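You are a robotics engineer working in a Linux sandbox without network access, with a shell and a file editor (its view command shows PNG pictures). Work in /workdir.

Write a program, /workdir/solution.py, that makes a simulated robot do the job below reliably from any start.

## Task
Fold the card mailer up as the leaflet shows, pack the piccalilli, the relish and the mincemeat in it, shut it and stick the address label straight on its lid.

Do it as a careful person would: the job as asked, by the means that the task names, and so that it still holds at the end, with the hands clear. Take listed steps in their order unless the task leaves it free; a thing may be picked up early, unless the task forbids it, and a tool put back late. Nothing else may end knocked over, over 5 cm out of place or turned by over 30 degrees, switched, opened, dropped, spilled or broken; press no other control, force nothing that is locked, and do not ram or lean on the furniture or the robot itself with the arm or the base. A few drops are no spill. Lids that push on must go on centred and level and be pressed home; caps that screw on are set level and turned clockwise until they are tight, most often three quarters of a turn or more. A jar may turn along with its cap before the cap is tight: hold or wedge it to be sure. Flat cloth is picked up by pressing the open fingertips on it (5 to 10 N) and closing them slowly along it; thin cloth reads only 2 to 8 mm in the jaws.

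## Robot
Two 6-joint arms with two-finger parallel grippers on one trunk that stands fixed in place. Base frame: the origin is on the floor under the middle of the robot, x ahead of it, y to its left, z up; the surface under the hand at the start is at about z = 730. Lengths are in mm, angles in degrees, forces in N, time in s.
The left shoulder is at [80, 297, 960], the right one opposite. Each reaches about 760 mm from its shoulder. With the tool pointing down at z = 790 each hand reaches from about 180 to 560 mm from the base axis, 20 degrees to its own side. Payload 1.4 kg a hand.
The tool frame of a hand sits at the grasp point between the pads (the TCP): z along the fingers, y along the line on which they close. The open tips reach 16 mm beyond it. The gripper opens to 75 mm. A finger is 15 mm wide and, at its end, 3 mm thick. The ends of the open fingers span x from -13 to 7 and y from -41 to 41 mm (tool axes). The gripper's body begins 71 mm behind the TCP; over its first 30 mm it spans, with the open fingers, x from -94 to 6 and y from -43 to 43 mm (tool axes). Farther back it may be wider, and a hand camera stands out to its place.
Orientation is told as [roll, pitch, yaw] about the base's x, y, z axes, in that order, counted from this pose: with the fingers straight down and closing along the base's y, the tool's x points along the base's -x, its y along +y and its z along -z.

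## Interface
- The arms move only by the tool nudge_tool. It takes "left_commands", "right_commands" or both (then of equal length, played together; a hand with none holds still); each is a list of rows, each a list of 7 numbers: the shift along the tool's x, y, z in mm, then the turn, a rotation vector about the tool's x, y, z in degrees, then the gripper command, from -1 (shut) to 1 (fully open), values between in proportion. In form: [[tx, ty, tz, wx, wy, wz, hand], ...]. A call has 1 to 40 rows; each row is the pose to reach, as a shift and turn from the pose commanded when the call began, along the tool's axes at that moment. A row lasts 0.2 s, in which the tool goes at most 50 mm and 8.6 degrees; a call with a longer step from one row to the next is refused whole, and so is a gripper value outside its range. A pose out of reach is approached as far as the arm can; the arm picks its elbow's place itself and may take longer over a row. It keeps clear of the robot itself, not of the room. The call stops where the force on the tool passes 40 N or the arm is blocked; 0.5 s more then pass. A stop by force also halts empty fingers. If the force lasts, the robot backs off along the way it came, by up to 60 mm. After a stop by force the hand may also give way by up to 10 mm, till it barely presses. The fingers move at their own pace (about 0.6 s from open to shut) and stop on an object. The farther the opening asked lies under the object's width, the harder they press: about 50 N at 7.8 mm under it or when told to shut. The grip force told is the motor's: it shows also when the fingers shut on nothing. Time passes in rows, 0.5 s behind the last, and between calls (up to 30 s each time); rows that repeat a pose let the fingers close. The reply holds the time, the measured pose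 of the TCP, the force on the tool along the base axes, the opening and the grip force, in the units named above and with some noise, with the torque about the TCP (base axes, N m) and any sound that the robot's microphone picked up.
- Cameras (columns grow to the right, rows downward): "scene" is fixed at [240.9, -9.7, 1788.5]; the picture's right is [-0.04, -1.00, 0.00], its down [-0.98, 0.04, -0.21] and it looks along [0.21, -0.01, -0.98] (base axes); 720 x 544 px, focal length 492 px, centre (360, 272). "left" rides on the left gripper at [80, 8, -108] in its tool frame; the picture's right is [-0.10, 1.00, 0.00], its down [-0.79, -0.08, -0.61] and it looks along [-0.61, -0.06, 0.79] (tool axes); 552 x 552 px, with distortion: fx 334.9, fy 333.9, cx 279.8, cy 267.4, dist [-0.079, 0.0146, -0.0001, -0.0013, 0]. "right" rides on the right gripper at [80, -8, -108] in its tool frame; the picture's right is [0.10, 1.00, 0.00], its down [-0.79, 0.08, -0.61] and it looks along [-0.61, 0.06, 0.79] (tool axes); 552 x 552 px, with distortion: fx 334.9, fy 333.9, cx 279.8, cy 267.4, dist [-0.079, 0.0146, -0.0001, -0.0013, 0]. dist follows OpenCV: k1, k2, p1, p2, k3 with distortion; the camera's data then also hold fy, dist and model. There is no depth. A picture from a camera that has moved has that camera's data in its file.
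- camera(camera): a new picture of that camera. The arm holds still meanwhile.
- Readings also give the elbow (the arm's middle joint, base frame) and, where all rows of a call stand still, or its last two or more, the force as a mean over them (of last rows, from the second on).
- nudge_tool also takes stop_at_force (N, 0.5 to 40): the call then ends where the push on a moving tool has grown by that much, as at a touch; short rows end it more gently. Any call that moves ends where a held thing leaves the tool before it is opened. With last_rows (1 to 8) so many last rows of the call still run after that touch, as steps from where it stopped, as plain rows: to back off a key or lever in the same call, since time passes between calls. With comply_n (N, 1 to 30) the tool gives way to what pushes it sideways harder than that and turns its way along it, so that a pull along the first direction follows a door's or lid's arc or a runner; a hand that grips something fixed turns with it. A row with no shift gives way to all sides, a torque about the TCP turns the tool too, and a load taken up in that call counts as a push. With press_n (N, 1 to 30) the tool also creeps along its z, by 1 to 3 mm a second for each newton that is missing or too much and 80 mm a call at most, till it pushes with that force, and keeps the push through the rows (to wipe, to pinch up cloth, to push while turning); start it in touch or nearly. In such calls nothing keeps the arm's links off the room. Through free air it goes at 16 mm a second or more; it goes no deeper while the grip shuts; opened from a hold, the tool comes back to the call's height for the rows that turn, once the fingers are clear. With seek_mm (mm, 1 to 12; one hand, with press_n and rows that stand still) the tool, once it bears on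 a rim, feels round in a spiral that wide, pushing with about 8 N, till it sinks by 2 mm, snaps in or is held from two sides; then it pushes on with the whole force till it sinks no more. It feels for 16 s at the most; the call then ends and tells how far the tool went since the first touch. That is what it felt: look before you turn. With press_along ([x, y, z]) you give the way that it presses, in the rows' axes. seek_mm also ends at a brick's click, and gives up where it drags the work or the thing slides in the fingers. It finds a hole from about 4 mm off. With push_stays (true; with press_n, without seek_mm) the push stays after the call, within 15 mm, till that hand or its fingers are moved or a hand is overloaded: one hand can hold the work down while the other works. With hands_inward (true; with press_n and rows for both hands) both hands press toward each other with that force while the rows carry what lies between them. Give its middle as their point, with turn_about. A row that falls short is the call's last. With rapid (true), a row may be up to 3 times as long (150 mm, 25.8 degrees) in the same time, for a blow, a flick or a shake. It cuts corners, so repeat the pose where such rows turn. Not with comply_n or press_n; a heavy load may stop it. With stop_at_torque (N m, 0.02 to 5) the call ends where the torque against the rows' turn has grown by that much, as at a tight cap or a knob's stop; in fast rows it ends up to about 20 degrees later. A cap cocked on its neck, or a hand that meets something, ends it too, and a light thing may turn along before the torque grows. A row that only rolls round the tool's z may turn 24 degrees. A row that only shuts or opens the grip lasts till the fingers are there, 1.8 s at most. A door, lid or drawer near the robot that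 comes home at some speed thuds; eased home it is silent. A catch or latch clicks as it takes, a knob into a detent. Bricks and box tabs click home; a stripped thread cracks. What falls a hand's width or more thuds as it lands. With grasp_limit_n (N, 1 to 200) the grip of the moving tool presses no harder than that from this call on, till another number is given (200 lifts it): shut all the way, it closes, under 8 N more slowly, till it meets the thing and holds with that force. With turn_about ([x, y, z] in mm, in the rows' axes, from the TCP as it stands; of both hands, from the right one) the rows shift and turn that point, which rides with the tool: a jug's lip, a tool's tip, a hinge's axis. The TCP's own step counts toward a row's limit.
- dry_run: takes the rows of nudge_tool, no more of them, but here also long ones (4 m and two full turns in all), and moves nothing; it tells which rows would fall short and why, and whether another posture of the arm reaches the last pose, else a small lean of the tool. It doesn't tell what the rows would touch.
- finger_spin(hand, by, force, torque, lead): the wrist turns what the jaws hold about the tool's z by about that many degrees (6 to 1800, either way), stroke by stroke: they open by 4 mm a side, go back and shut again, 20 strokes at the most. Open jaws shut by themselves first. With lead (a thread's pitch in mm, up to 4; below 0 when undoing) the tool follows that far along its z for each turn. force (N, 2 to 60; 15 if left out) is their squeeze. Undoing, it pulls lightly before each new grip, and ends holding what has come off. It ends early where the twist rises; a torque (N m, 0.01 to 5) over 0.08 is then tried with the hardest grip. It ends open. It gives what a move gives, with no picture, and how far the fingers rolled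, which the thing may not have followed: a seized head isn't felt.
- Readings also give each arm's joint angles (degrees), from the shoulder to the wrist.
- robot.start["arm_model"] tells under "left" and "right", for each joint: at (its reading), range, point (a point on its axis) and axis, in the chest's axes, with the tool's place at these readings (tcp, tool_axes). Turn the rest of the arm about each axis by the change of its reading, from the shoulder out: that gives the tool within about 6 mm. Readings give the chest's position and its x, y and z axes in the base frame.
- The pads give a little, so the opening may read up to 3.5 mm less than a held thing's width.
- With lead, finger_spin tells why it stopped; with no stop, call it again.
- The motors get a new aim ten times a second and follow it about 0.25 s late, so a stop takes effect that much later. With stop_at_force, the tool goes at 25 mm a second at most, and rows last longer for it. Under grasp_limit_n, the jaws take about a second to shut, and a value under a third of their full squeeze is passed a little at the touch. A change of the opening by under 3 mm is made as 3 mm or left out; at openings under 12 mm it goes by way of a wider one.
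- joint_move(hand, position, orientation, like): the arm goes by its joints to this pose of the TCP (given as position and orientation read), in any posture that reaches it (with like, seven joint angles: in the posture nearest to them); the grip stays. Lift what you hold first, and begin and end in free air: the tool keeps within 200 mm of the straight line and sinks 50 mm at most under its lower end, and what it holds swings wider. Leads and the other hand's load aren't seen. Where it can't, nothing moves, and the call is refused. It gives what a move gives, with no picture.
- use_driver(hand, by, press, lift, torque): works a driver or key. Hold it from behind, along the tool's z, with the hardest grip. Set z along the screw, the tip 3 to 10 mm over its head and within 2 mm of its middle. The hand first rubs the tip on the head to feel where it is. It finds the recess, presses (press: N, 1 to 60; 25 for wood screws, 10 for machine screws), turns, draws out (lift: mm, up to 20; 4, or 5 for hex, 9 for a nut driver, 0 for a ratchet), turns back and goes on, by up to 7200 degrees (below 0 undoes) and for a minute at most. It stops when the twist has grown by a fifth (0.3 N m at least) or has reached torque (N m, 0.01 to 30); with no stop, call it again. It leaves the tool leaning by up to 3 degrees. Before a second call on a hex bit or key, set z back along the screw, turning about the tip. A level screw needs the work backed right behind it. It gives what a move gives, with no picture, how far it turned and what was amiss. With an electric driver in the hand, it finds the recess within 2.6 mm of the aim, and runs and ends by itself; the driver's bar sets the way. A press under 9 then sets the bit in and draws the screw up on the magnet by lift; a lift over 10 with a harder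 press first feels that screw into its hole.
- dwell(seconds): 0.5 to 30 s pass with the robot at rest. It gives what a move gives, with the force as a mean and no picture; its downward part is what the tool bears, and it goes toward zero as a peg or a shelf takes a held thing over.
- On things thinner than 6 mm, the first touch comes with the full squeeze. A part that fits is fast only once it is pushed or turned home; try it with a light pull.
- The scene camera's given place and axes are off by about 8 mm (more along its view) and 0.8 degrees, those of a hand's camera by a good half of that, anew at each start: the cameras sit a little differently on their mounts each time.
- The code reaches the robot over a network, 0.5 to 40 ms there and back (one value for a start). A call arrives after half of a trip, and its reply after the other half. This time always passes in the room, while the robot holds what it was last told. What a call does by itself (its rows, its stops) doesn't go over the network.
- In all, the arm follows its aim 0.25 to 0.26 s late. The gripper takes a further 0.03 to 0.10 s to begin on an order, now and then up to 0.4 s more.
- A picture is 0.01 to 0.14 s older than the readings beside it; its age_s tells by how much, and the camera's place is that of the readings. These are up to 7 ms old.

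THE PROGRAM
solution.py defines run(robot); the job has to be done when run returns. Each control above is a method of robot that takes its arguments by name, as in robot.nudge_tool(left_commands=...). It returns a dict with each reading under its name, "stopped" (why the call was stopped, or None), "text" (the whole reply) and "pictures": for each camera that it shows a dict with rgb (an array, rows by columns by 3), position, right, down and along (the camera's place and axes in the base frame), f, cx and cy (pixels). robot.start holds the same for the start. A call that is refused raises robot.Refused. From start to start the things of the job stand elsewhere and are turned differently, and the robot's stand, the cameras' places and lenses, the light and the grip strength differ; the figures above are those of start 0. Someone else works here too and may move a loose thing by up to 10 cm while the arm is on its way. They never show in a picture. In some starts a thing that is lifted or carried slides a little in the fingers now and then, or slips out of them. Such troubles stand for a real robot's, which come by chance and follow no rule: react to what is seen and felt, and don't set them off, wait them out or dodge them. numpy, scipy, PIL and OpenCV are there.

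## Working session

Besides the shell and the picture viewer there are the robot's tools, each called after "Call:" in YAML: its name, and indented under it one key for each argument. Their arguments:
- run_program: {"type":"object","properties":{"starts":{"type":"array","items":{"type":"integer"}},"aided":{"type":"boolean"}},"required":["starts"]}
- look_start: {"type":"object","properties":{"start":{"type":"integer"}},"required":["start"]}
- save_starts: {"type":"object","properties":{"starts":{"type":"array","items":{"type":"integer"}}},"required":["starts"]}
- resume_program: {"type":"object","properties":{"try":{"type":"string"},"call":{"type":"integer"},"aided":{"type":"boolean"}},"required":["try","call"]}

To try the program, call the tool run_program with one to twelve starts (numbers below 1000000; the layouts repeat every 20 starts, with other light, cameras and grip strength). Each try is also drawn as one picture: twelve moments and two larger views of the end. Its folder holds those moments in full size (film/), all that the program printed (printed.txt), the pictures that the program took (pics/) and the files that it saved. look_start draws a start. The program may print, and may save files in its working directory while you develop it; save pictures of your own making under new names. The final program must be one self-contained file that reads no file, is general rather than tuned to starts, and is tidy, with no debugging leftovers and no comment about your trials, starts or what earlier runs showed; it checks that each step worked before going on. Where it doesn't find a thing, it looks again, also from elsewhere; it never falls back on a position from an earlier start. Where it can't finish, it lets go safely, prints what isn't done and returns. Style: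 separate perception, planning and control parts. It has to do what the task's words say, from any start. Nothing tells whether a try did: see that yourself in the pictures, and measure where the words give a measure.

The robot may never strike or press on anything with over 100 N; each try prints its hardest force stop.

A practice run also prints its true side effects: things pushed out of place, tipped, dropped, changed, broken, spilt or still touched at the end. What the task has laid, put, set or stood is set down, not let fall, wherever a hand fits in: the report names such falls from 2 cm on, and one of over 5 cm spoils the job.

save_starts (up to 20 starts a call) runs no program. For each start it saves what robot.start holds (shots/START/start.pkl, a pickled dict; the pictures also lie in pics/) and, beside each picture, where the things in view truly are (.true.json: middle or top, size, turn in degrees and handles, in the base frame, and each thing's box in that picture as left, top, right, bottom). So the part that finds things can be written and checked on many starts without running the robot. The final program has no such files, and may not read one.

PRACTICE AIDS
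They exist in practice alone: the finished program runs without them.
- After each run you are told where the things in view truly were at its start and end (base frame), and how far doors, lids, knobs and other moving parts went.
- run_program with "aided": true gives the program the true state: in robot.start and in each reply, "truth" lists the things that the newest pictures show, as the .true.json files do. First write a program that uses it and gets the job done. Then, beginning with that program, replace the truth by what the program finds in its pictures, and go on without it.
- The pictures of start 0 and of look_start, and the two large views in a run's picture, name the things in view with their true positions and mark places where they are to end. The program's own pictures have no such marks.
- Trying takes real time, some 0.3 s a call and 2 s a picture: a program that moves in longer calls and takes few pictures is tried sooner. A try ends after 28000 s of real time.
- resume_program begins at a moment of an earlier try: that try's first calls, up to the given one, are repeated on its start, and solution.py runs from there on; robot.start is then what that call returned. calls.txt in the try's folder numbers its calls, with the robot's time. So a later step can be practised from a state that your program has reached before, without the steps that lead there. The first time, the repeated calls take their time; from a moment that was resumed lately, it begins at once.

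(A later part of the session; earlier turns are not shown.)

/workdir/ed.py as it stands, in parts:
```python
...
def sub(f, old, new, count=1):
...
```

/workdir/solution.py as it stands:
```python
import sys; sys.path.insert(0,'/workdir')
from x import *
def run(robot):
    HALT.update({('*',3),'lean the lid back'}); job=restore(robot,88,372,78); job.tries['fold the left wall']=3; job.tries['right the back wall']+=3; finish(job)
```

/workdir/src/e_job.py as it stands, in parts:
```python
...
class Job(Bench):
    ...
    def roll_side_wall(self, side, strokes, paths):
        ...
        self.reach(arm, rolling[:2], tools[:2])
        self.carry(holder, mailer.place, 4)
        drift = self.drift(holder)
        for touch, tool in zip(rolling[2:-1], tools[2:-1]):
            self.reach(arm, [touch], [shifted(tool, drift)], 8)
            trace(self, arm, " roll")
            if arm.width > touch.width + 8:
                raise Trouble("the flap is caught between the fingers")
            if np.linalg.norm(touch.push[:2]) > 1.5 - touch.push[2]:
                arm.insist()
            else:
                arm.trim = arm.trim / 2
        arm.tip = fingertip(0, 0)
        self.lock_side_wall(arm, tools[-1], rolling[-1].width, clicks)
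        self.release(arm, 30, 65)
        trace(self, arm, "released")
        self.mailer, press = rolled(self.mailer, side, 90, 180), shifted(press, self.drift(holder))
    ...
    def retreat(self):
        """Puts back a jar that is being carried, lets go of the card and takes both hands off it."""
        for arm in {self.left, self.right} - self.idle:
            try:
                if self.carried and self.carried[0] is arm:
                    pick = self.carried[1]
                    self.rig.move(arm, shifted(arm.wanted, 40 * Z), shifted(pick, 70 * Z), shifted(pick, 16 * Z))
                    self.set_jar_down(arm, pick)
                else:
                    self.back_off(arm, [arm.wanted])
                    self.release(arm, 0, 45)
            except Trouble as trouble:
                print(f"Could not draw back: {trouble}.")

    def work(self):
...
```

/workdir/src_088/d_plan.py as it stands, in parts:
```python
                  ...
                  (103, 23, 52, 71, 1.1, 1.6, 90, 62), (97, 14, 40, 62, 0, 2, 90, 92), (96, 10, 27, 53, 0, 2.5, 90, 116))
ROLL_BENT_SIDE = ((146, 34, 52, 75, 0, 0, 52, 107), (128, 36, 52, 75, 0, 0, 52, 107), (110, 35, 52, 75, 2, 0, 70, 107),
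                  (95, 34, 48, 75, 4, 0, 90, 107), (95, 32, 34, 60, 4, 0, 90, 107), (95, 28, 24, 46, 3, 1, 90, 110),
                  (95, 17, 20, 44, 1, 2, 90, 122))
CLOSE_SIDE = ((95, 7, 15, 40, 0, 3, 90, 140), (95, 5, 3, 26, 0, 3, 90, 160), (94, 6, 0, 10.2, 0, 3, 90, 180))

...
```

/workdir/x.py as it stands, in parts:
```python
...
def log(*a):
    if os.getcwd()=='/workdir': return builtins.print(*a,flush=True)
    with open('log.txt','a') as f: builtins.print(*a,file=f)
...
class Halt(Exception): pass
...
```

```bash
cd /workdir && sed -n 520,701p src/d_plan.py
```

```text
def lid_back(mailer, angle):
    """The shut fingers lean the upright lid back, out of the hands' way."""
    rest, touches = mailer.angles["lid"], []
    for now in np.linspace(rest + 8, angle, 6):
        bent = mailer.bent({"lid": now})
        into = bent.direction("lid", -Z)
        touches.append(Touch(bent.point("lid", 182, -45, 0), into, mailer.bent({"lid": min(now, rest)}),
                             (now < rest) * 1.8 * into, liking=tip_first(0, into)))
    return touches


def bearing_low(touch, name, foot, most):
    """The touch with a liking for postures that bear far from the panel's crease and near the crease at its parent's
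    foot, so that the parent does not give way instead."""
    panel, depths = PANELS[name], np.arange(16, -36, -3)
    _, low_x, _, thick = (np.interp(-depths, -FINGER_SECTIONS[:, 0], column) for column in FINGER_SECTIONS.T)
    edges = np.vstack([np.c_[x + 0 * depths, touch.finger * (touch.width / 2 + y * thick), depths]
                       for x in (low_x, 7) for y in (0, 1)])

    def cost(turns):
        tools = inverse(touch.mailer.frames[name]) @ touching(turns, touch)
        points = edges @ tools[:, :3, :3].transpose(0, 2, 1) + tools[:, None, :3, 3]
        depth = np.where(panel.covers(points.reshape(-1, 3)).reshape(len(turns), -1), points[..., 2] + THICK, -99)
        levers = (np.abs(points[..., 0]) - foot) / np.maximum((points - panel.hinge) @ panel.outward - 4, 1)
        ratio = np.average(levers, 1, np.exp(depth - depth.max(1, keepdims=True)))
        return np.where((ratio < most) & (depth.max(1) < 9), 12 * (ratio / most) ** 4 + 0.1 * depth.max(1) ** 2, np.inf)
    return touch._replace(liking=cost)


def ear_stroke(mailer, side, end, top):
    """An open finger goes behind an ear and swings it in."""
    name, s, e = f"{side} {end} ear", SIDES[side], 1 if end == "back" else -1
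    rest, touches = mailer.angles[name], []
    for angle in np.linspace(rest, top, int((top - rest) / 26) + 2):
        bent = mailer.bent({name: angle, end + " wall": np.interp(angle, (50, 150), (78, 62))})
        spot = (e * np.interp(angle, (0, 90), (69, 66)), s * 117)
        touch = face_touch(bent, name, spot, CREASE_MOMENT["ear"] / 30 * (angle - rest) / 110, width=44.0, finger=-s * e)
        touches.append(bearing_low(touch, name, 51.5, 1.15))
    first = touches[0]
    overhang = (first.mailer.point(name, e * 98, s * 112, 0) - mailer.point(name, e * 98, s * 112, 0)) @ first.into
    back = unit(first.into * (1, 1, 0)) * (9 + max(overhang, 0))
    return [first._replace(point=first.point - back, mailer=mailer)] + touches


def rolled(mailer, side, outer, roll):
    return mailer.bent(side_angles(side, outer, roll))


def roll_of(mailer, side):
    return mailer.angles[side + " wall top"] + mailer.angles[side + " inner wall"]


def heeled(mailer, side, angle):
    """The mailer with one side raised, resting on the end of the other side's flap or on that side's wall."""
    s = SIDES[side]
    far = 92 if mailer.angles[other_side(side) + " outer wall"] > 45 else 202
    return mailer.moved(mailer.place @ about(vec(0, -s * far, -THICK), s * X, angle))


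def side_touches(mailer, side, x, steps):
    """Touches of the outer finger at a side flap. A step gives the fingertip's place (out, up), the hand's lean and
    opening, its force (inward, downward), and the angles that the flap then has."""
    s = SIDES[side]
    inward = mailer.direction("base", -s * Y)

    def leaning(angle):
        def cost(turns):
            off = np.degrees(np.arcsin(-s * turns[:, 2, 1])) - angle
            return np.where((s * turns[:, :, 1] @ inward < 0) & (np.abs(off) < 3), 0.1 * off ** 2, np.inf)
        return cost

    return [Touch(mailer.point("base", x, s * out, up), 0 * Z, rolled(mailer, side, outer, roll), push * inward - press * Z, width,
                  s, 0.0, leaning(lean)) for out, up, lean, width, push, press, outer, roll in steps]


ROLL_FLAT_SIDE = ((184, 6, 52, 0, 0, 0, 30, 0), (128, 10, 52, 0, 0, 0, 40, 30), (136, 17, 52, 28, 0, 0, 60, 30),
                  (142, 30, 52, 54, 0, 0, 78, 20), (138, 38, 52, 72, 0, 0, 88, 20), (118, 33, 52, 72, 1.2, 0.9, 90, 40),
                  (103, 23, 52, 71, 1.1, 1.6, 90, 62), (97, 14, 40, 62, 0, 2, 90, 92), (96, 10, 27, 53, 0, 2.5, 90, 116))
ROLL_BENT_SIDE = ((146, 34, 52, 75, 0, 0, 52, 107), (128, 33, 52, 75, 0, 0, 52, 107), (110, 30, 52, 75, 2, 0, 70, 107),
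                  (95, 26, 52, 75, 4, 0, 90, 107), (95, 17, 56, 52, 5, 1, 90, 115), (95, 9, 56, 42, 5, 26, 90, 140),
                  (95, 12, 44, 54, 3, 1, 90, 125), (96, 10, 27, 53, 1, 2.5, 90, 125))
CLOSE_SIDE = ((95, 7, 15, 40, 0, 3, 90, 140), (95, 5, 3, 26, 0, 3, 90, 160), (94, 6, 0, 10.2, 0, 3, 90, 180))


def wall_top_touch(mailer, side):
    """The fingertips, a little apart, press the rolled wall down so that its tab clicks into the floor."""
    across = mailer.direction("base", Y)
    return Touch(mailer.point("base", -14, SIDES[side] * 85.5, 55), -Z, rolled(mailer, side, 90, 180), -12 * Z, 5.0,
                 liking=lambda turns: np.where(np.abs(turns[:, :, 2] @ across) < 0.1, 0.0, np.inf))


JAR_SLOTS = dict(zip(JARS, ((17, 0), (-3, -46), (-3, 46))))
JAR_LEANS = np.arange(-30, 76, 5)


def jar_grasps(arm, jar, width, room):
    """For each lean of the hand against the jar, the best grasp of a jar with this pose, and its cost."""
    headings = range(0, 360, 10)
    tools = np.array([drawn_back(jar @ pose(turn(Z, h) @ tool_axes(0, lean), JAR_GRIP), 9 * (lean > 50))
                      for lean in JAR_LEANS for h in headings])
    cost = strain(arm, tools, width, room, care=6) + 0.3 * strain(arm, shifted(tools, 35 * Z), width, room)
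    cost = (cost + 0.002 * lean_of(tools[:, :3, :3]) ** 2).reshape(len(JAR_LEANS), -1)
    return tools.reshape(*cost.shape, 4, 4)[range(len(cost)), cost.argmin(1)], cost.min(1)


def well_packed(name, jar):
    """Whether a jar with this pose in the mailer stands near its slot, and leaves room for the wings and the tuck flap."""
    x, y, z = jar[:3, 3]
    return jar[2, 2] > 0.9 and z < 12 and -12 < x < 35 and abs(y) < 56 and abs(y - JAR_SLOTS[name][1]) < 12


TWIST_SPOTS = {"left lid wing": [((166, 106), range(-165, -104, 10))], "right lid wing": [((166, -106), range(105, 166, 10))],
               "tuck flap": [((229, y), range(120, 241, 10)) for y in (-35, 0, 35)]}


class Twist:
    """The ways in which a hand can grip a flap and turn it through these shapes of the mailer."""

    def __init__(self, arm, name, mailer, shapes, things):
        self.arm, self.touches = arm, [Touch(None, None, shape, width=3.0) for shape in shapes]
        grasps = np.array([pose(np.c_[np.cross(up, heading(way)), up, heading(way)], vec(*spot, -THICK / 2) - 16 * heading(way))
                           for spot, ways in TWIST_SPOTS[name] for way in ways for up in (Z, -Z)])
        self.paths = np.array([shape.frames[name] @ grasps for shape in shapes])
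        self.cost = strain(arm, drawn_back(self.paths[0], 45), 48.0, Room([mailer], things))
        for shape, tools in zip(shapes, self.paths):
            self.cost += strain(arm, tools, 3.0, Room([shape], things, (name,)))

    def best(self, other):
        cost = self.cost + sum(nearness(arms_margin(self.arm, tools, 12.0, other)) for tools in self.paths)
        return list(self.paths[:, cost.argmin()]), cost.min()


def wing_plough(mailer, side):
    """With one finger behind the lid, the other pushes the half-raised wing in until it lies between them."""
    s, normal = SIDES[side], mailer.direction("lid", Z)
    inward = mailer.direction("lid", -s * Y)
    steps = ((118, 0, 58), (92, 2, 66), (76, 3, 102), (58, 2, 136), (40, 1, 148))
    touches = [Touch(mailer.point("lid", 162, s * y, 7), 0 * Z, mailer.bent({side + " lid wing": angle}), force * inward, 36.0)
               for y, force, angle in steps]
    return touches, gripping(normal, inward, -s * np.arange(0, 51, 5))


def by_rim(mailer, side, force):
    """Ways of pressing on the outer edge of a side wall's top, clear of the lid."""
    turns = gripping(mailer.direction("base", X), -Z, range(-20, 21, 10), range(-40, 41, 10))
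    tools = np.concatenate([touching(turns, Touch(mailer.point("base", x, SIDES[side] * 91.5, 53), 0 * Z, None))
                            for x in (-25, 0, 20)])
    return Holds(tools, 0.004 * lean_of(tools[:, :3, :3]) ** 2 + 100 * tools[:, 2, 0] ** 2, force, 0.0)


CURLING = ((0, 66, 10, 232), (22, 84, 22, 236), (35, 99, 30, 240), (45, 109, 36, 242), (54, 114, 36, 240), (65, 111, 36, 237))
SHUTTING = ((72, 103, 28, 170), (78, 99, 17, 170), (84, 95, 4, 170), (90, 90, -14, 176))


def shutting_stroke(mailer, y, finger):
    """With the tuck flap's crease between the fingers, one finger brings the lid over and curls the flap in behind the
    front wall; then the hand rolls, and the other finger pushes the lid down. A step gives the angles of the lid and
    the flap, the hand's lean, and where the finger bears."""
    def step(name, finger, lid, tuck, lean, x):
        liking = pad_toward(finger * (-1 if name == "lid" else 1), mailer.direction("base", turn(-Y, lean) @ X), 5)
        return face_touch(mailer.bent({"lid": lid, "tuck flap": tuck}), name, (x, y), 6, width=36.0, finger=finger, liking=liking)

    def bending(touch):
        bent, creases = touch.mailer, ("lid", "tuck flap")
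        levers = [np.cross(bent.direction(name, PANELS[name].axis), touch.point - bent.point(name, *PANELS[name].hinge))
                  for name in creases]
        moments = vec(1.8, 2.6) * [bent.angles[name] - mailer.angles[name] for name in creases]
        return touch._replace(push=np.linalg.pinv(levers) @ moments)

    start = mailer.angles["lid"], mailer.angles["tuck flap"], 0, 231
    touches = [bending(step("tuck flap", finger, *values)) for values in (start, *CURLING) if not is_tucked(mailer)]
    touches += [step("lid", -finger, *values) for values in SHUTTING]
    touches.insert(0, touches[0]._replace(point=touches[0].point - 12 * touches[0].into))
    return touches, gripping(mailer.direction("base", X), -Z, range(-40, 41, 10), range(-40, 41, 4))


LABEL_HEADING = 45
LABEL_GRASP = pose(tool_axes(LABEL_HEADING - 90, 64, LABEL_HEADING), (-19, 0, 0)) @ pose(None, -fingertip(0, 0))
LABEL_IN_HAND = inverse(LABEL_GRASP) @ about(vec(-19, 0, 0), heading(LABEL_HEADING + 90), 27)
LABEL_SPOT = vec(0, -20, 53)
LABEL_SLIDE = flat_pose(4, 3, 1.8, 0)
```

```bash
cd /workdir && cat ed.py build.py dev_solution.py x.py && cat src/c_ctl.py
```

```text
import re
def sub(f, old, new, count=1):
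    p='/workdir/'+(f if f.endswith('.py') else {'a':'src/a_geom.py','b':'src/b_see.py','b2':'src/b_see2.py','b3':'src/b_see3.py','c':'src/c_ctl.py','d':'src/d_plan.py','e':'src/e_job.py'}[f]); s=open(p).read()
    if isinstance(old,tuple):
        i=s.index(old[0]); j=s.index(old[1],i+1) if old[1] else len(s); assert s.count(old[0])==1,old[0]
        s=s[:i]+new+s[j:]
    else:
        assert s.count(old)==count,(s.count(old),old); s=s.replace(old,new)
    open(p,'w').write(s)
import glob,re,ast,sys
s=''.join(open(f).read() for f in sorted(glob.glob('/workdir/src/*.py')))
s=re.sub(r'^ *trace(_\w+)?\(.*\n','',s,flags=re.M)
tree=ast.parse(s)
names=[n.name for n in ast.walk(tree) if isinstance(n,(ast.FunctionDef,ast.ClassDef))]+[t.id for n in tree.body if isinstance(n,ast.Assign) for t in ast.walk(n.targets[0]) if isinstance(t,ast.Name)]
print('unused',[n for n in names if len(re.findall(r'\b'+n+r'\b',s))<2 and n not in('run','__init__')],'lines',s.count('\n'),'long',sum(len(l)>130 for l in s.split('\n')))
open(sys.argv[1] if len(sys.argv)>1 else '/workdir/solution.py','w').write(s)
import sys; sys.path.insert(0,'/workdir')
from x import *
def run(robot):
    HALT.add(('*',5)); finish(start(robot))
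# helpers for experiments only
import sys; sys.path.insert(0,'/workdir')
import lib
from lib import *
import pickle, json, builtins, os, time, glob, traceback
QUIET=set(); HALT=set(); REAL=set()
def truth(r):
    return {t['name'].replace('card mailer ','').replace('card mailer','M'):t for t in r.get('truth',[])}
KEYS=['time','_position','_orientation','_ft_force','_moment','_width','_grip_force','_joint','_elbow','chest','joints allow','mean force','stops so far']
def extra(r): return ' | '.join(l for l in r['text'].split('\n') if not any(k in l.split(':')[0] for k in KEYS))
def log(*a):
    if os.getcwd()=='/workdir': return builtins.print(*a,flush=True)
    with open('log.txt','a') as f: builtins.print(*a,file=f)
def I(v): return ','.join(str(int(round(x))) for x in v)
class Tap:
    """counts calls so that a saved state can be resumed"""
    def __init__(s,robot,n=0): s._r=robot; s.n=n; s.start=robot.start; s.Refused=robot.Refused; s.seen=truth(robot.start); s.fresh={}
    def __getattr__(s,k):
        f=getattr(s._r,k)
        def g(**kw):
            r=f(**kw); s.n+=1; s.seen.update(truth(r)); s.fresh={**s.fresh,**truth(r)} if k=='camera' else truth(r)
            if r.get('stopped') or (k=='nudge_tool' and extra(r)): log('   call',s.n,k,extra(r)[:230])
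            return r
        return g
class Fake:
    def __init__(s,n): s.n=n; s.t=0; s.fresh={}
    def camera(s,camera): return {}
    def dwell(s,seconds): s.t+=seconds; s.n+=1
def fake_send(self,commands,**o):
    rows=max(len(c) for c in commands.values()); self.robot.t+=rows*.2+.5; self.robot.n+=1
    for a,c in commands.items():
        g=min(platform_gap(t,a.opening) for t in c)
        if g<3: log('   PLATFORM gap',a.hand,round(g))
        b=self.other(a); g=arms_margin(a,np.array(c),a.opening,Stance(b,b.told[None],b.opening)).min()
        if g<-10: log('   ARMS',a.hand,round(g),self.robot.n)
        a.told=c[-1]; a.q=a.cal.motor_angles(a.cal.solve(a.wanted),a.lead); a.width=40 if o.get('grasp_limit_n')==30 or (a.opening==0 and a.width==40) else a.opening
    self.reply={**self.reply,'time':round(self.robot.t,1),'truth':[],'stopped':None}
def go_fake(): Rig.send=fake_send; Rig.note=lambda s,r: r; Rig.look=lambda s,a: type("V",(),{"pose":a.pose@a.cal.mount}); lib.find_board=lambda v,p: Block(p,(-130.5,264),(-430,430),(-12,-3)); lib.find_label=lambda v,z: SHUTTING_PLACE
def isfake(job): return isinstance(job.rig.robot,Fake)
def save(job,name):
    if isfake(job): return
    r=job.rig.robot; job.rig.robot=None; job.seen=r.seen; rep=job.rig.reply; job.rig.reply={k:v for k,v in rep.items() if k!='pictures'}
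    for a in job.rig.arms.values():
        if a.cal.ends: a.cal.ends[0].rgb=a.cal.ends[0].image=None
    pickle.dump((job,r.n),open(f'at{r.n}.pkl','wb')); job.rig.robot=r; job.rig.reply=rep
def restore(robot,run,call,start='*'):
    job,n=pickle.load(open(glob.glob(f'/workdir/runs/{run:03d}_*start{start}')[0]+f'/at{call}.pkl','rb'))
    job.tries=getattr(job,"tries",Counter()); job.count=Counter()
    for name in re.findall(rf'STEP (.*) #{call} ',open(glob.glob(f'/workdir/runs/{run:03d}_*start{start}')[0]+'/log.txt').read())[-1:]: job.tries[name]-=int(job.tries[name]>0)
    for a in job.rig.arms.values(): a.casts=getattr(a,'casts',[np.ones(3)])
    if robot is None: job.rig.robot=Fake(n); job.rig.robot.seen=job.seen; go_fake()
    else: job.rig.robot=Tap(robot,n); job.rig.note(robot.start); job.rig.robot.seen={**job.seen,**job.rig.robot.seen}
    return job
def layout(s):
    seen={}
    for f in glob.glob(f'/workdir/shots/{s}/pics/*.true.json'):
        d=json.load(open(f)); seen.update(truth({'truth':d if isinstance(d,list) else d.get('things',d)}))
    return seen
def fake_job(s):
    r=Fake(0); r.start=pickle.load(open(f'/workdir/shots/{s}/start.pkl','rb')); r.seen=layout(s); go_fake()
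    job=Job(r); job.mailer=Mailer(true_place(r.seen)); job.D=np.eye(4); job.park(job.left,job.right); job.explore()
    return job
ab=lambda n:{'lid':'lid','left inner wall':'lin','right inner wall':'rin'}.get(n) or ''.join(w[0] for w in n.split())
def state(T):
    m=T.get('M')
    return (f"M{I(m['centre'])} y{m['yaw']:.0f} t{m['tilt']:.0f} " if m else '')+' '.join(f"{ab(n)}={t:.0f}" for n,t in sorted(true_angles(T).items()) if abs(t)>1.4)
def at(R,p,pt=(0,0,16)): return pose(R,np.asarray(p,float)-R@np.asarray(pt,float))
def felt(a):
    tool,points,axes=a.kin.chain(a.links)
    J=np.cross(axes,apply(tool,a.tip)-points)/1000
    lag=a.lag; eff=a.STIFFNESS*(lag-a.FRICTION*a.way); s=a.STIFFNESS*a.FRICTION
    return np.linalg.lstsq(J/s[:,None],eff/s,rcond=None)[0]
_last={}
def changes(job):
    out=[]
    for t in state(job.rig.robot.fresh).split():
        k=t.split('=')[0] if '=' in t else t[0]
        if _last.get(k)!=t: out.append(t)
        _last[k]=t
    return ' '.join(out)
def trace(job,a,s=''):
    if isfake(job) or s.strip() in QUIET: return
    log(' ',s,f't={job.rig.reply["time"]:.0f}',a.hand[0],I(apply(inverse(job.mailer.place),a.at)),'m',I(a.miss),'F',I(felt(a)),f'w{a.width:.0f}',changes(job))
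def describe(t):
    z=t[:3,2]; lean=float(lean_of(t[:3,:3])); tw=math.degrees(math.atan2(z[1],z[0]))
    R=turn(np.cross(heading(tw),Z),lean).T@t[:3,:3]@TOOL_DOWN if lean>.1 else t[:3,:3]@TOOL_DOWN
    return f"{yaw_of(R):.0f}/{lean:.0f}/{tw if lean>.1 else 0:.0f}"
def trace_plan(arm,cost,*paths):
    log('   plan',arm.hand[0],f'{cost:.0f}',*([] if 'plan' in QUIET else ['|'+describe(p[0])+(' '+describe(p[-1]) if len(p)>1 else '') for p in paths]))
class Halt(Exception): pass
T0=time.time()
def trace_step(job,name):
    save(job,name); log('STEP',name,f'#{job.rig.robot.n} t={job.rig.reply["time"]:.0f} real={time.time()-T0:.0f} cpu={time.process_time():.0f}')
    job.count=getattr(job,'count',Counter()); job.count[name]+=1
    if name in HALT or (name,job.count[name]) in HALT or ('*',job.count[name]) in HALT: raise Halt
lib.trace_fit=lambda a: a>.75 or log(' NOTE agreement',round(a,2))
lib.trace,lib.trace_plan,lib.trace_step=trace,trace_plan,trace_step
lib.print=lambda *a: (log('PRINT',*a),os.getcwd()=='/workdir' or builtins.print(*a))
# ---------------------------------------------------------------- truth stand-ins
def true_place(T):
    m=T['M']; ax=[math.degrees(math.atan2(*(np.array(T[n]['axis'][1::-1])*s)))-90 for n,s in(('front wall',1),('back wall',-1)) if n in T and 'axis' in T[n]]
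    return flat_pose(*m['centre'][:2],np.mean(ax) if ax else m['yaw']+90,CARD_Z)
def true_angles(T):
    A={n:t['now'] for n,t in T.items() if n in PANELS and 'now' in t}
    R=true_place(T)[:3,:3] if 'M' in T else np.eye(3)
    for s,k in SIDES.items():
        for e,g in (('front',-1),('back',1)):
            if f'{s} {e} ear' in A: a=k*np.array(T[f'{s} {e} ear']['axis'])@R; A.setdefault(e+' wall',math.degrees(math.atan2(g*a[2],a[0])))
    for s,k in SIDES.items():
        if s+' lid wing' in A and 'back wall' in A: a=k*np.array(T[s+' lid wing']['axis'])@R; A.setdefault('lid',(math.degrees(math.atan2(a[2],a[0]))+60)%360-60-A['back wall'])
    return A
def true_jar(job,n):
    t=job.rig.robot.seen[n]; return pose(None,apply(job.D,vec(*t['centre'])-19*Z))
def true_label(job):
    t=job.rig.robot.seen['address label']; return job.D@flat_pose(*t['centre'][:2],t['yaw']+90,t['centre'][2])
def keep(job,kind,views,**more):
    if isfake(job): return
    r=job.rig.robot; vs=[{**{k:v for k,v in w.__dict__.items() if k in('f','centre','dist','given','pose','hand','width')},'png':cv2.imencode('.png',w.rgb,[cv2.IMWRITE_PNG_COMPRESSION,1])[1]} for w in views]
    pickle.dump(dict(views=vs,mailer=job.mailer,fresh=r.fresh,seen=dict(r.seen),D=getattr(job,'D',None),jars=dict(job.jars),label=job.label,board=job.board,hands={h:(a.pose,a.width) for h,a in job.rig.arms.items()},**more),open(f'{kind}{r.n:04d}.pkl','wb'))
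def _label(job,views):
    job.label=true_label(job); job.feeder=Block(job.label,(-8,113),(-60,58),(-75,0)); return True
def _jar(job,views,name,**k):
    if name not in job.jars and name not in job.mailer.contents: job.jars[name]=true_jar(job,name)
    if name in job.jars and well_packed(name,inverse(job.mailer.place)@job.jars[name]): job.mailer=job.mailer.filled({**job.mailer.contents,name:JAR_SLOTS[name]}); del job.jars[name]
    return 0
def _mailer(job,views,before):
    if isfake(job):
        if any(is_locked(job.mailer,s) for s in SIDES): job.mailer=job.mailer.bent({'front wall':90,'back wall':90})
        return True
    T=job.rig.robot.fresh
    job.mailer=job.mailer.moved(job.D@true_place(T) if 'M' in T else job.mailer.place).bent(true_angles(T))
def _wrap(kind,standin,after=None):
    real=getattr(Job,'see_'+kind,None)
    def f(job,views,*a,**k):
        if isfake(job): return standin(job,views,*a,**k)
        if k.get('worst')!=5: keep(job,kind,views,args=a[:1])
        job.out=out=real(job,views,*a,**k)
        if after: after(job,*a[:1],**k)
        return out
    setattr(Job,'see_'+kind,f)
def _after_mailer(job,*a):
    T=job.rig.robot.fresh; m=job.mailer; err=''
    if True:
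        A=true_angles(T); bad={n:t for n,t in A.items() if abs(t-m.angles[n])>12 and 'top' not in n and 'inner' not in n}
        err=' '.join(f"{ab(n)}~{m.angles[n]:.0f}" for n in PANELS if (abs(A[n]-m.angles[n])>4 if n in A else abs(m.angles[n]-a[0].angles[n])>4))
        if 'M' in T:
            e=untwist(inverse(job.D@true_place(T))@m.place)[[0,1,5]]; err='| err '+I(e)+' '+err
            if (np.abs(e).max()>5 or bad) and 'fix' in REAL: err+=' VISIONFAIL'; _mailer(job,None,None)
        else: err=I([*m.place[:2,3],yaw_of(m.place)])+' '+err
    log(' SEE',f'#{job.rig.robot.n}',state(T),err)
def _after_jar(job,n,worst=np.inf,**k):
    t=job.rig.robot.seen.get(n); j=job.jars.get(n); c=job.mailer.contents.get(n)
    p=j[:3,3] if j is not None else job.mailer.point('base',*c,0) if c is not None else 0*Z
    e=p-true_jar(job,n)[:3,3] if t else 0*Z
    if worst!=5 or (np.abs(e).max()>10 and _last.get(n)!=I(e)): _last[n]=I(e); log(' JAR',f'#{job.rig.robot.n}',n[:4],'in '+I(c) if c is not None else I(p),'LYING'*int(j is not None and j[2,2]<.9),f'fit {job.out:.0f}','err',I(e),'tilt '+str(t['tilt']) if t and t['tilt']>2 else '')
def _after_label(job,*a):
    t=job.rig.robot.seen.get('address label')
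    if t and job.label is not None: log(' LABEL',job.out,'err',I(untwist(inverse(true_label(job))@job.label)[[0,1,2,5]]),t['tilt'])
_wrap('label',_label,_after_label); _wrap('jar',_jar,_after_jar); _wrap('mailer',_mailer,_after_mailer); _wrap('held_label',lambda *a:None)
lib.trace_note=lambda *a: log(' NOTE',*a)
def start(robot):
    job=Job(Tap(robot)); job.survey(); T=job.rig.robot.seen
    if T: job.D=job.mailer.place@inverse(true_place(T)); log('frame',I(apply(job.D,job.mailer.place[:3,3])-job.mailer.place[:3,3]),f'{yaw_of(job.D):.1f}')
    log('sightings',[len(a.cal.sightings) for a in job.rig.arms.values()],[a.cal.ends is not None for a in job.rig.arms.values()])
    job.explore(); return job
def finish(job):
    try: job.work(); job.withdraw()
    except Halt: log('HALT')
    except Exception: log('CRASH',traceback.format_exc()[-700:])
    T=job.rig.robot.seen; save(job,'end')
    log('END',f'#{job.rig.robot.n} t={job.rig.reply["time"]:.0f} real={time.time()-T0:.0f}',[n for n,_ in job.steps()][:1],*([] if isfake(job) or not T else [state(T),[(I(T[n]['centre']),T[n]['yaw'],T[n]['tilt']) for n in JARS+('address label',)]]))
def why(job,a,t,turns=None,n=6):
    turns=ANY_WAY if turns is None else turns
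    c=t.liking(turns) if t.liking else np.zeros(len(turns)); ok=np.isfinite(c); tools=touching(turns,t)[ok]
    q=a.cal.solve(tools); sl=a.kin.slack(q); room=Room([t.mailer],job.things()); cloud=room.cloud; f,r=margins(a,tools,t.width,room)
    print(t.point,'liked',ok.sum(),'reach',(sl>4).sum(),'room',((sl>4)&(r>-8)).sum())
    for i in np.argsort(-np.minimum(2*(sl-4),r+8))[:n]:
        T=tools[i:i+1]; b=a.kin.forearm(T)
        print('  ',describe(tools[i]),'slack',round(sl[i]),q[i].round(0),'fing',round(f[i]),'rest',round(r[i]),'plat',round(platform_gap(tools[i],t.width)),'platball',round((PLATFORM.distance(b)-Kinematics.RADII).min()),'body',hand_gaps(T,t.width,cloud)[1].round(0),'ball',ball_gaps(b,cloud).round(0))


# ======================================================================
# Control
# ======================================================================

class Trouble(Exception):
    """A step that could not be done."""


class Arm:
    """One arm: turns wanted true poses into commands that allow for its errors and its joints' friction."""

    FRICTION = vec(0.38, 0.87, 0.9, 0.76, 0.7, 0.55)
    STIFFNESS = np.radians([80, 80, 80, 10, 10, 10])

    def __init__(self, hand, start):
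        self.hand = hand
        self.side = 1 if hand == "left" else -1
        chest = pose(np.array(start["chest axes"]).T, start["chest position"])
        self.kin = Kinematics(start["arm_model"][hand], chest)
        self.note(start)
        self.cal = Calibration(self.kin, inverse(self.read) @ View(start["pictures"][hand]).given)
        self.casts = [colour_cast(start["pictures"][hand]["rgb"])]
        self.opening = 75.0
        self.tip = vec(0, 0, 16)
        self.bias = vec(0, -0.05, -0.22, -0.05, 0, 0)
        self.unsure = False
        self.restart()

    def note(self, reply):
        h = self.hand
        axes = Rotation.from_euler("xyz", reply[h + "_orientation"], degrees=True).as_matrix() @ TOOL_DOWN
        self.read = pose(axes, reply[h + "_position"])
        self.q = self.kin.solve(self.read)
        self.width = reply[h + "_width"]
        self.force = np.array(reply[h + "_ft_force"])

    def restart(self):
        """Goes on from where the arm stands."""
        self.told, self.way, self.trim = self.read, np.zeros(6), np.zeros(6)
        self.wanted, self.push = self.pose, np.zeros(3)

    @property
    def lag(self):
        return self.kin.solve(self.told) - self.q - self.bias

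    @property
    def lead(self):
        return np.tanh(self.lag / 0.3)

    @property
    def links(self):
        effort = self.STIFFNESS * (self.lag - np.clip(self.lag, -self.FRICTION, self.FRICTION))
        return self.cal.link_angles(self.q, self.lead) - self.cal.GIVE * effort

    @property
    def pose(self):
        return self.cal.tool(self.links)

    @property
    def at(self):
        return apply(self.pose, self.tip)

    def effort(self, links, push):
        """The joints' torques with which the fingertip exerts this force."""
        tool, points, axes = self.kin.chain(links)
        tip = tool[..., :3, :3] @ self.tip + tool[..., :3, 3]
        return np.sum(axes * np.cross(tip[..., None, :] - points, push), -1) / 1000

    def straining(self, tools, push):
        """These poses, and those toward which the arm strains while it exerts a force there."""
        links = self.cal.solve(tools)
        return np.array([tools, self.cal.tool(links + self.effort(links, push) / self.STIFFNESS)])

    def command(self, tool, push):
        links = self.cal.solve(tool)
        if self.kin.slack(self.cal.motor_angles(links, 0)) < 0:
            raise Trouble(f"the {self.hand} hand cannot reach {np.round(tool[:3, 3])}")
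        self.way = np.clip(self.way + (links - self.cal.solve(self.wanted)) / 0.1, -1, 1)
        self.wanted, self.push = tool, push
        effort = self.effort(links, push)
        lag = self.FRICTION * self.way + effort / self.STIFFNESS
        motors = self.cal.motor_angles(links, np.tanh(lag / 0.3)) + self.cal.GIVE * effort
        told = self.kin.forward(motors + lag + self.bias + self.trim)
        leeway = max(np.linalg.norm(push) - 6, 0) / 2
        return shifted(told, np.clip(15 - platform_gap(told, self.opening), 0, leeway) * X)

    def insist(self):
        """Adds to the coming commands what the joints lack under a load."""
        limit = vec(3, 3, 3, 10, 10, 5)
        self.trim = np.clip(self.trim + self.cal.solve(self.wanted) - self.links, -limit, limit)

    @property
    def miss(self):
        """How far the fingertip is from where it should be."""
        return self.at - apply(self.wanted, self.tip)

    def correct(self):
        """Alters the next command so that each joint makes up what it lacks."""
        lack = self.cal.solve(self.wanted) - self.links
        along = (lack * self.way > 0) & (np.abs(self.way) > 0.9)
        fix = np.abs(lack) > vec(0.06, 0.06, 0.08, 0.12, 0.15, 0.3)
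        self.trim = np.clip(np.where(fix, np.where(along, self.trim + lack, 0), self.trim), -0.8, 0.8)
        self.way = np.where(fix, np.sign(lack), self.way)


def straight(start, poses, step=30.0, swing=6.0):
    out = []
    for goal in poses:
        gap = untwist(inverse(start) @ goal)
        count = int(max(np.linalg.norm(gap[:3]) / step, np.linalg.norm(gap[3:]) / swing)) + 1
        out += [blend(start, goal, (i + 1) / count) for i in range(count)]
        start = goal
    return out


def by_joints(arm, start, goal):
    a, b = arm.cal.solve(start), arm.cal.solve(goal)
    count = int(np.abs(b - a).max() / 4) + 1
    return straight(start, [arm.cal.tool(a + (b - a) * (i + 1) / count) for i in range(count)], 35.0, 7.0)


class Rig:
    """Both arms and the cameras."""

    def __init__(self, robot):
        self.robot = robot
        self.arms = {hand: Arm(hand, robot.start) for hand in HANDS}
        self.left, self.right = self.arms["left"], self.arms["right"]
        self.reply, self.clicks, self.stops = robot.start, 0, {}

    def other(self, arm):
        return self.right if arm is self.left else self.left

    def note(self, reply):
        self.reply = reply
        self.clicks += "click" in reply["text"]
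        for arm in self.arms.values():
            arm.note(reply)
        return reply

    def look(self, arm):
        picture = self.robot.camera(camera=arm.hand)["pictures"][arm.hand]
        arm.casts.append(colour_cast(picture["rgb"]))
        view = View(picture, np.mean(arm.casts[:30], 0))
        view.pose = arm.pose @ arm.cal.mount
        return view

    def look_at_scene(self):
        return View(self.robot.camera(camera="scene")["pictures"]["scene"])

    def last_stop(self, arm):
        """Where the hand was when a call last ended early since it gripped, else where it is."""
        return self.stops.get(arm, arm.pose)[:3, 3]

    def send(self, commands, **options):
        """Runs lists of commanded poses, one for each arm, row by row together; tells the row that failed, if any."""
        count = max(len(c) for c in commands.values())
        for first in range(0, count, 40):
            rows = {}
            for arm, poses in commands.items():
                part = [poses[min(i, len(poses) - 1)] for i in range(first, min(first + 40, count))]
                rows[arm.hand + "_commands"] = [[*map(float, untwist(inverse(arm.told) @ t)), float(arm.opening / 37.5 - 1)]
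                                                for t in part]
                arm.told = part[-1]
            reply = self.note(self.robot.nudge_tool(**rows, **options))
            if reply["stopped"] or "out of reach" in reply["text"]:
                for arm in self.arms.values() if reply["stopped"] else commands:
                    arm.restart()
                    arm.unsure, self.stops[arm] = True, arm.pose
                row = re.search(r"row (\d+)", reply["text"])
                return first + (int(row[1]) - 1 if row else 0)
        return None

    def anchor(self, arm):
        """After a call that ended early, gives the arm a command that is known again."""
        here = arm.read
        angles = Rotation.from_matrix(here[:3, :3] @ TOOL_DOWN).as_euler("xyz", degrees=True)
        try:
            self.note(self.robot.joint_move(hand=arm.hand, position=here[:3, 3].tolist(), orientation=angles.tolist(),
                                            like=[float(q) for q in self.reply[arm.hand + "_joint angles"]]))
        except self.robot.Refused:
            return
        arm.told, arm.unsure = here, False

    def play(self, paths, pushes=None, rest=2, tries=3, **options):
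        """Moves arms along lists of true poses, together; pushes lists the force to exert at each."""
        for arm in paths:
            if arm.unsure:
                self.anchor(arm)
        before = {arm: (arm.wanted, arm.way, arm.push) for arm in self.arms.values()}
        pushes = {**{arm: np.zeros((len(path), 3)) for arm, path in paths.items()}, **(pushes or {})}
        try:
            commands = {arm: [arm.command(*aim) for aim in zip(path, pushes[arm])] for arm, path in paths.items()}
        except Trouble:
            for arm, state in before.items():
                arm.wanted, arm.way, arm.push = state
            raise
        count = max(len(c) for c in commands.values())
        even, sources = {arm: [] for arm in commands}, []
        last = {arm: arm.told for arm in commands}
        for i in range(count + rest):
            goals = {arm: c[min(i, len(c) - 1)] for arm, c in commands.items()}
            split = max(len(straight(last[arm], [goals[arm]], 48.0, 8.4)) for arm in goals)
            for arm in goals:
                even[arm] += [blend(last[arm], goals[arm], (k + 1) / split) for k in range(split)]
            sources += [i] * split
            last = goals
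        failed = self.send(even, **options)
        if failed is None or not self.reply["stopped"]:
            return failed is None
        for arm in set(before) - set(paths) if tries > 1 else ():
            self.play({arm: [before[arm][0]]}, {arm: [before[arm][2]]}, tries=1)
        left = [{arm: rows[min(sources[failed], len(rows) - 1):] for arm, rows in d.items()} for d in (paths, pushes)]
        return tries > 1 and self.play(*left, rest, tries - 1, **options)

    def move(self, arm, *poses, step=25.0, swing=6.0, width=None, push=(0, 0, 0), **options):
        arm.opening = arm.opening if width is None else width
        path = straight(arm.wanted, poses, step, swing)
        path += path[-1:] * (int(np.linalg.norm(arm.push - push) / 3) + 1 - len(path))
        return self.play({arm: path}, {arm: np.linspace(arm.push, push, len(path) + 1)[1:]}, **options)

    def drive(self, arm, tools, pushes, step=12.0, swing=6.0, **options):
        """Moves the fingertip through poses, exerting a force at each."""
        path, forces = [], []
        for before, tool, old, push in zip([arm.wanted] + list(tools), tools, [arm.push] + list(pushes), pushes):
            gap = untwist(inverse(before) @ tool)
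            far = np.linalg.norm(apply(tool, arm.tip) - apply(before, arm.tip))
            count = int(max(far / step, np.linalg.norm(gap[3:]) / swing, np.linalg.norm(push - old) / 3)) + 1
            ends = [t @ pose(None, arm.tip) for t in (before, tool)]
            path += [blend(*ends, (i + 1) / count) @ pose(None, -arm.tip) for i in range(count)]
            forces += list(np.linspace(old, push, count + 1)[1:])
        return self.play({arm: path}, {arm: forces}, **{"rest": 1, **options})

    def travel(self, arm, goal):
        return self.play({arm: by_joints(arm, arm.wanted, goal)})

    def settle(self, arm, within=0.8):
        """Brings a free hand closer to the pose wanted."""
        for _ in range(3):
            if np.linalg.norm(arm.pose[:3, 3] - arm.wanted[:3, 3]) < within:
                break
            arm.correct()
            self.play({arm: [arm.wanted]})
        arm.trim = arm.trim * 0.5

    def creep(self, arm, tools):
        """Goes through poses that lie in a line, making up at each what the hand lacked at the one before."""
        for tool in tools:
            self.move(arm, tool, step=10, rest=1)
            if abs(arm.miss[2]) > 9:
                return False
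            arm.insist()
        return True

    def grip(self, arm, width, rows=3, **options):
        arm.opening = width
        self.stops.pop(arm, None)
        self.send({arm: [arm.told] * rows}, **options)
```

```bash
cd /workdir && cat > t.py <<'EOF'
from ed import sub
sub('d',('ROLL_BENT_SIDE = ','CLOSE_SIDE = '),'''ROLL_BENT_SIDE = ((146, 34, 52, 75, 0, 0, 52, 107), (128, 36, 52, 75, 0, 0, 52, 107), (110, 35, 52, 75, 2, 0, 70, 107),
                  (95, 34, 48, 75, 4, 0, 90, 107), (95, 32, 34, 60, 4, 0, 90, 107), (95, 28, 24, 46, 3, 1, 90, 110),
                  (95, 17, 20, 44, 1, 2, 90, 122))
''')
sub('e','> 1.5 - touch.push[2]:','> 1.5:')
sub('e','''            except Trouble as trouble:
                print(f"Could not {name}: {trouble}.")
''','''            except Exception as trouble:
                trace_error(trouble)
                print(f"Could not {name}: {trouble}.")
''')
sub('e','''            except Trouble as trouble:
                print(f"Could not draw back''','''            except Exception as trouble:
                print(f"Could not draw back''')
sub('e','''            except Trouble as trouble:
                print(f"Could not stow''','''            except Exception as trouble:
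                print(f"Could not stow''')
sub('e','''    except Trouble as trouble:
        print(f"Nothing is done''','''    except Exception as trouble:
        print(f"Nothing is done''')
sub('x.py','class Halt(Exception)','class Halt(BaseException)')
sub('x.py','lib.trace_fit=',"lib.trace_error=lambda e: isinstance(e,Trouble) or log('CRASH',traceback.format_exc()[-700:])\nlib.trace_fit=")
EOF
python t.py && cat lib.py && python build.py && sed -n 1,40p solution.py
```

```text
import glob
for _f in sorted(glob.glob('/workdir/src/*.py')): exec(compile(open(_f).read(),_f,'exec'))
np.set_printoptions(suppress=True,precision=1,linewidth=200)
unused [] lines 2753 long 6
import math
import re
from collections import Counter, namedtuple
from functools import lru_cache, partial

import numpy as np
import cv2
from scipy.optimize import least_squares
from scipy.sparse.csgraph import dijkstra
from scipy.spatial.transform import Rotation

# ======================================================================
# Geometry
# ======================================================================

X, Y, Z = np.eye(3)
HANDS = ("left", "right")
TABLE_Z, BOARD_Z, CARD_Z, FEEDER_Z = 730.0, 739.0, 742.0, 814.0
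TOOL_DOWN = np.diag([-1.0, 1.0, -1.0])


def vec(*values):
    return np.array(values, float)


def unit(v):
    v = np.asarray(v, float)
    return v / np.linalg.norm(v)


def turn(axis, degrees):
    return cv2.Rodrigues(unit(axis) * np.radians(degrees))[0]


def rotvec(matrix):
    return Rotation.from_matrix(matrix).as_rotvec(degrees=True)


def from_rotvec(degrees):
    return cv2.Rodrigues(np.radians(np.asarray(degrees, float)))[0]
```

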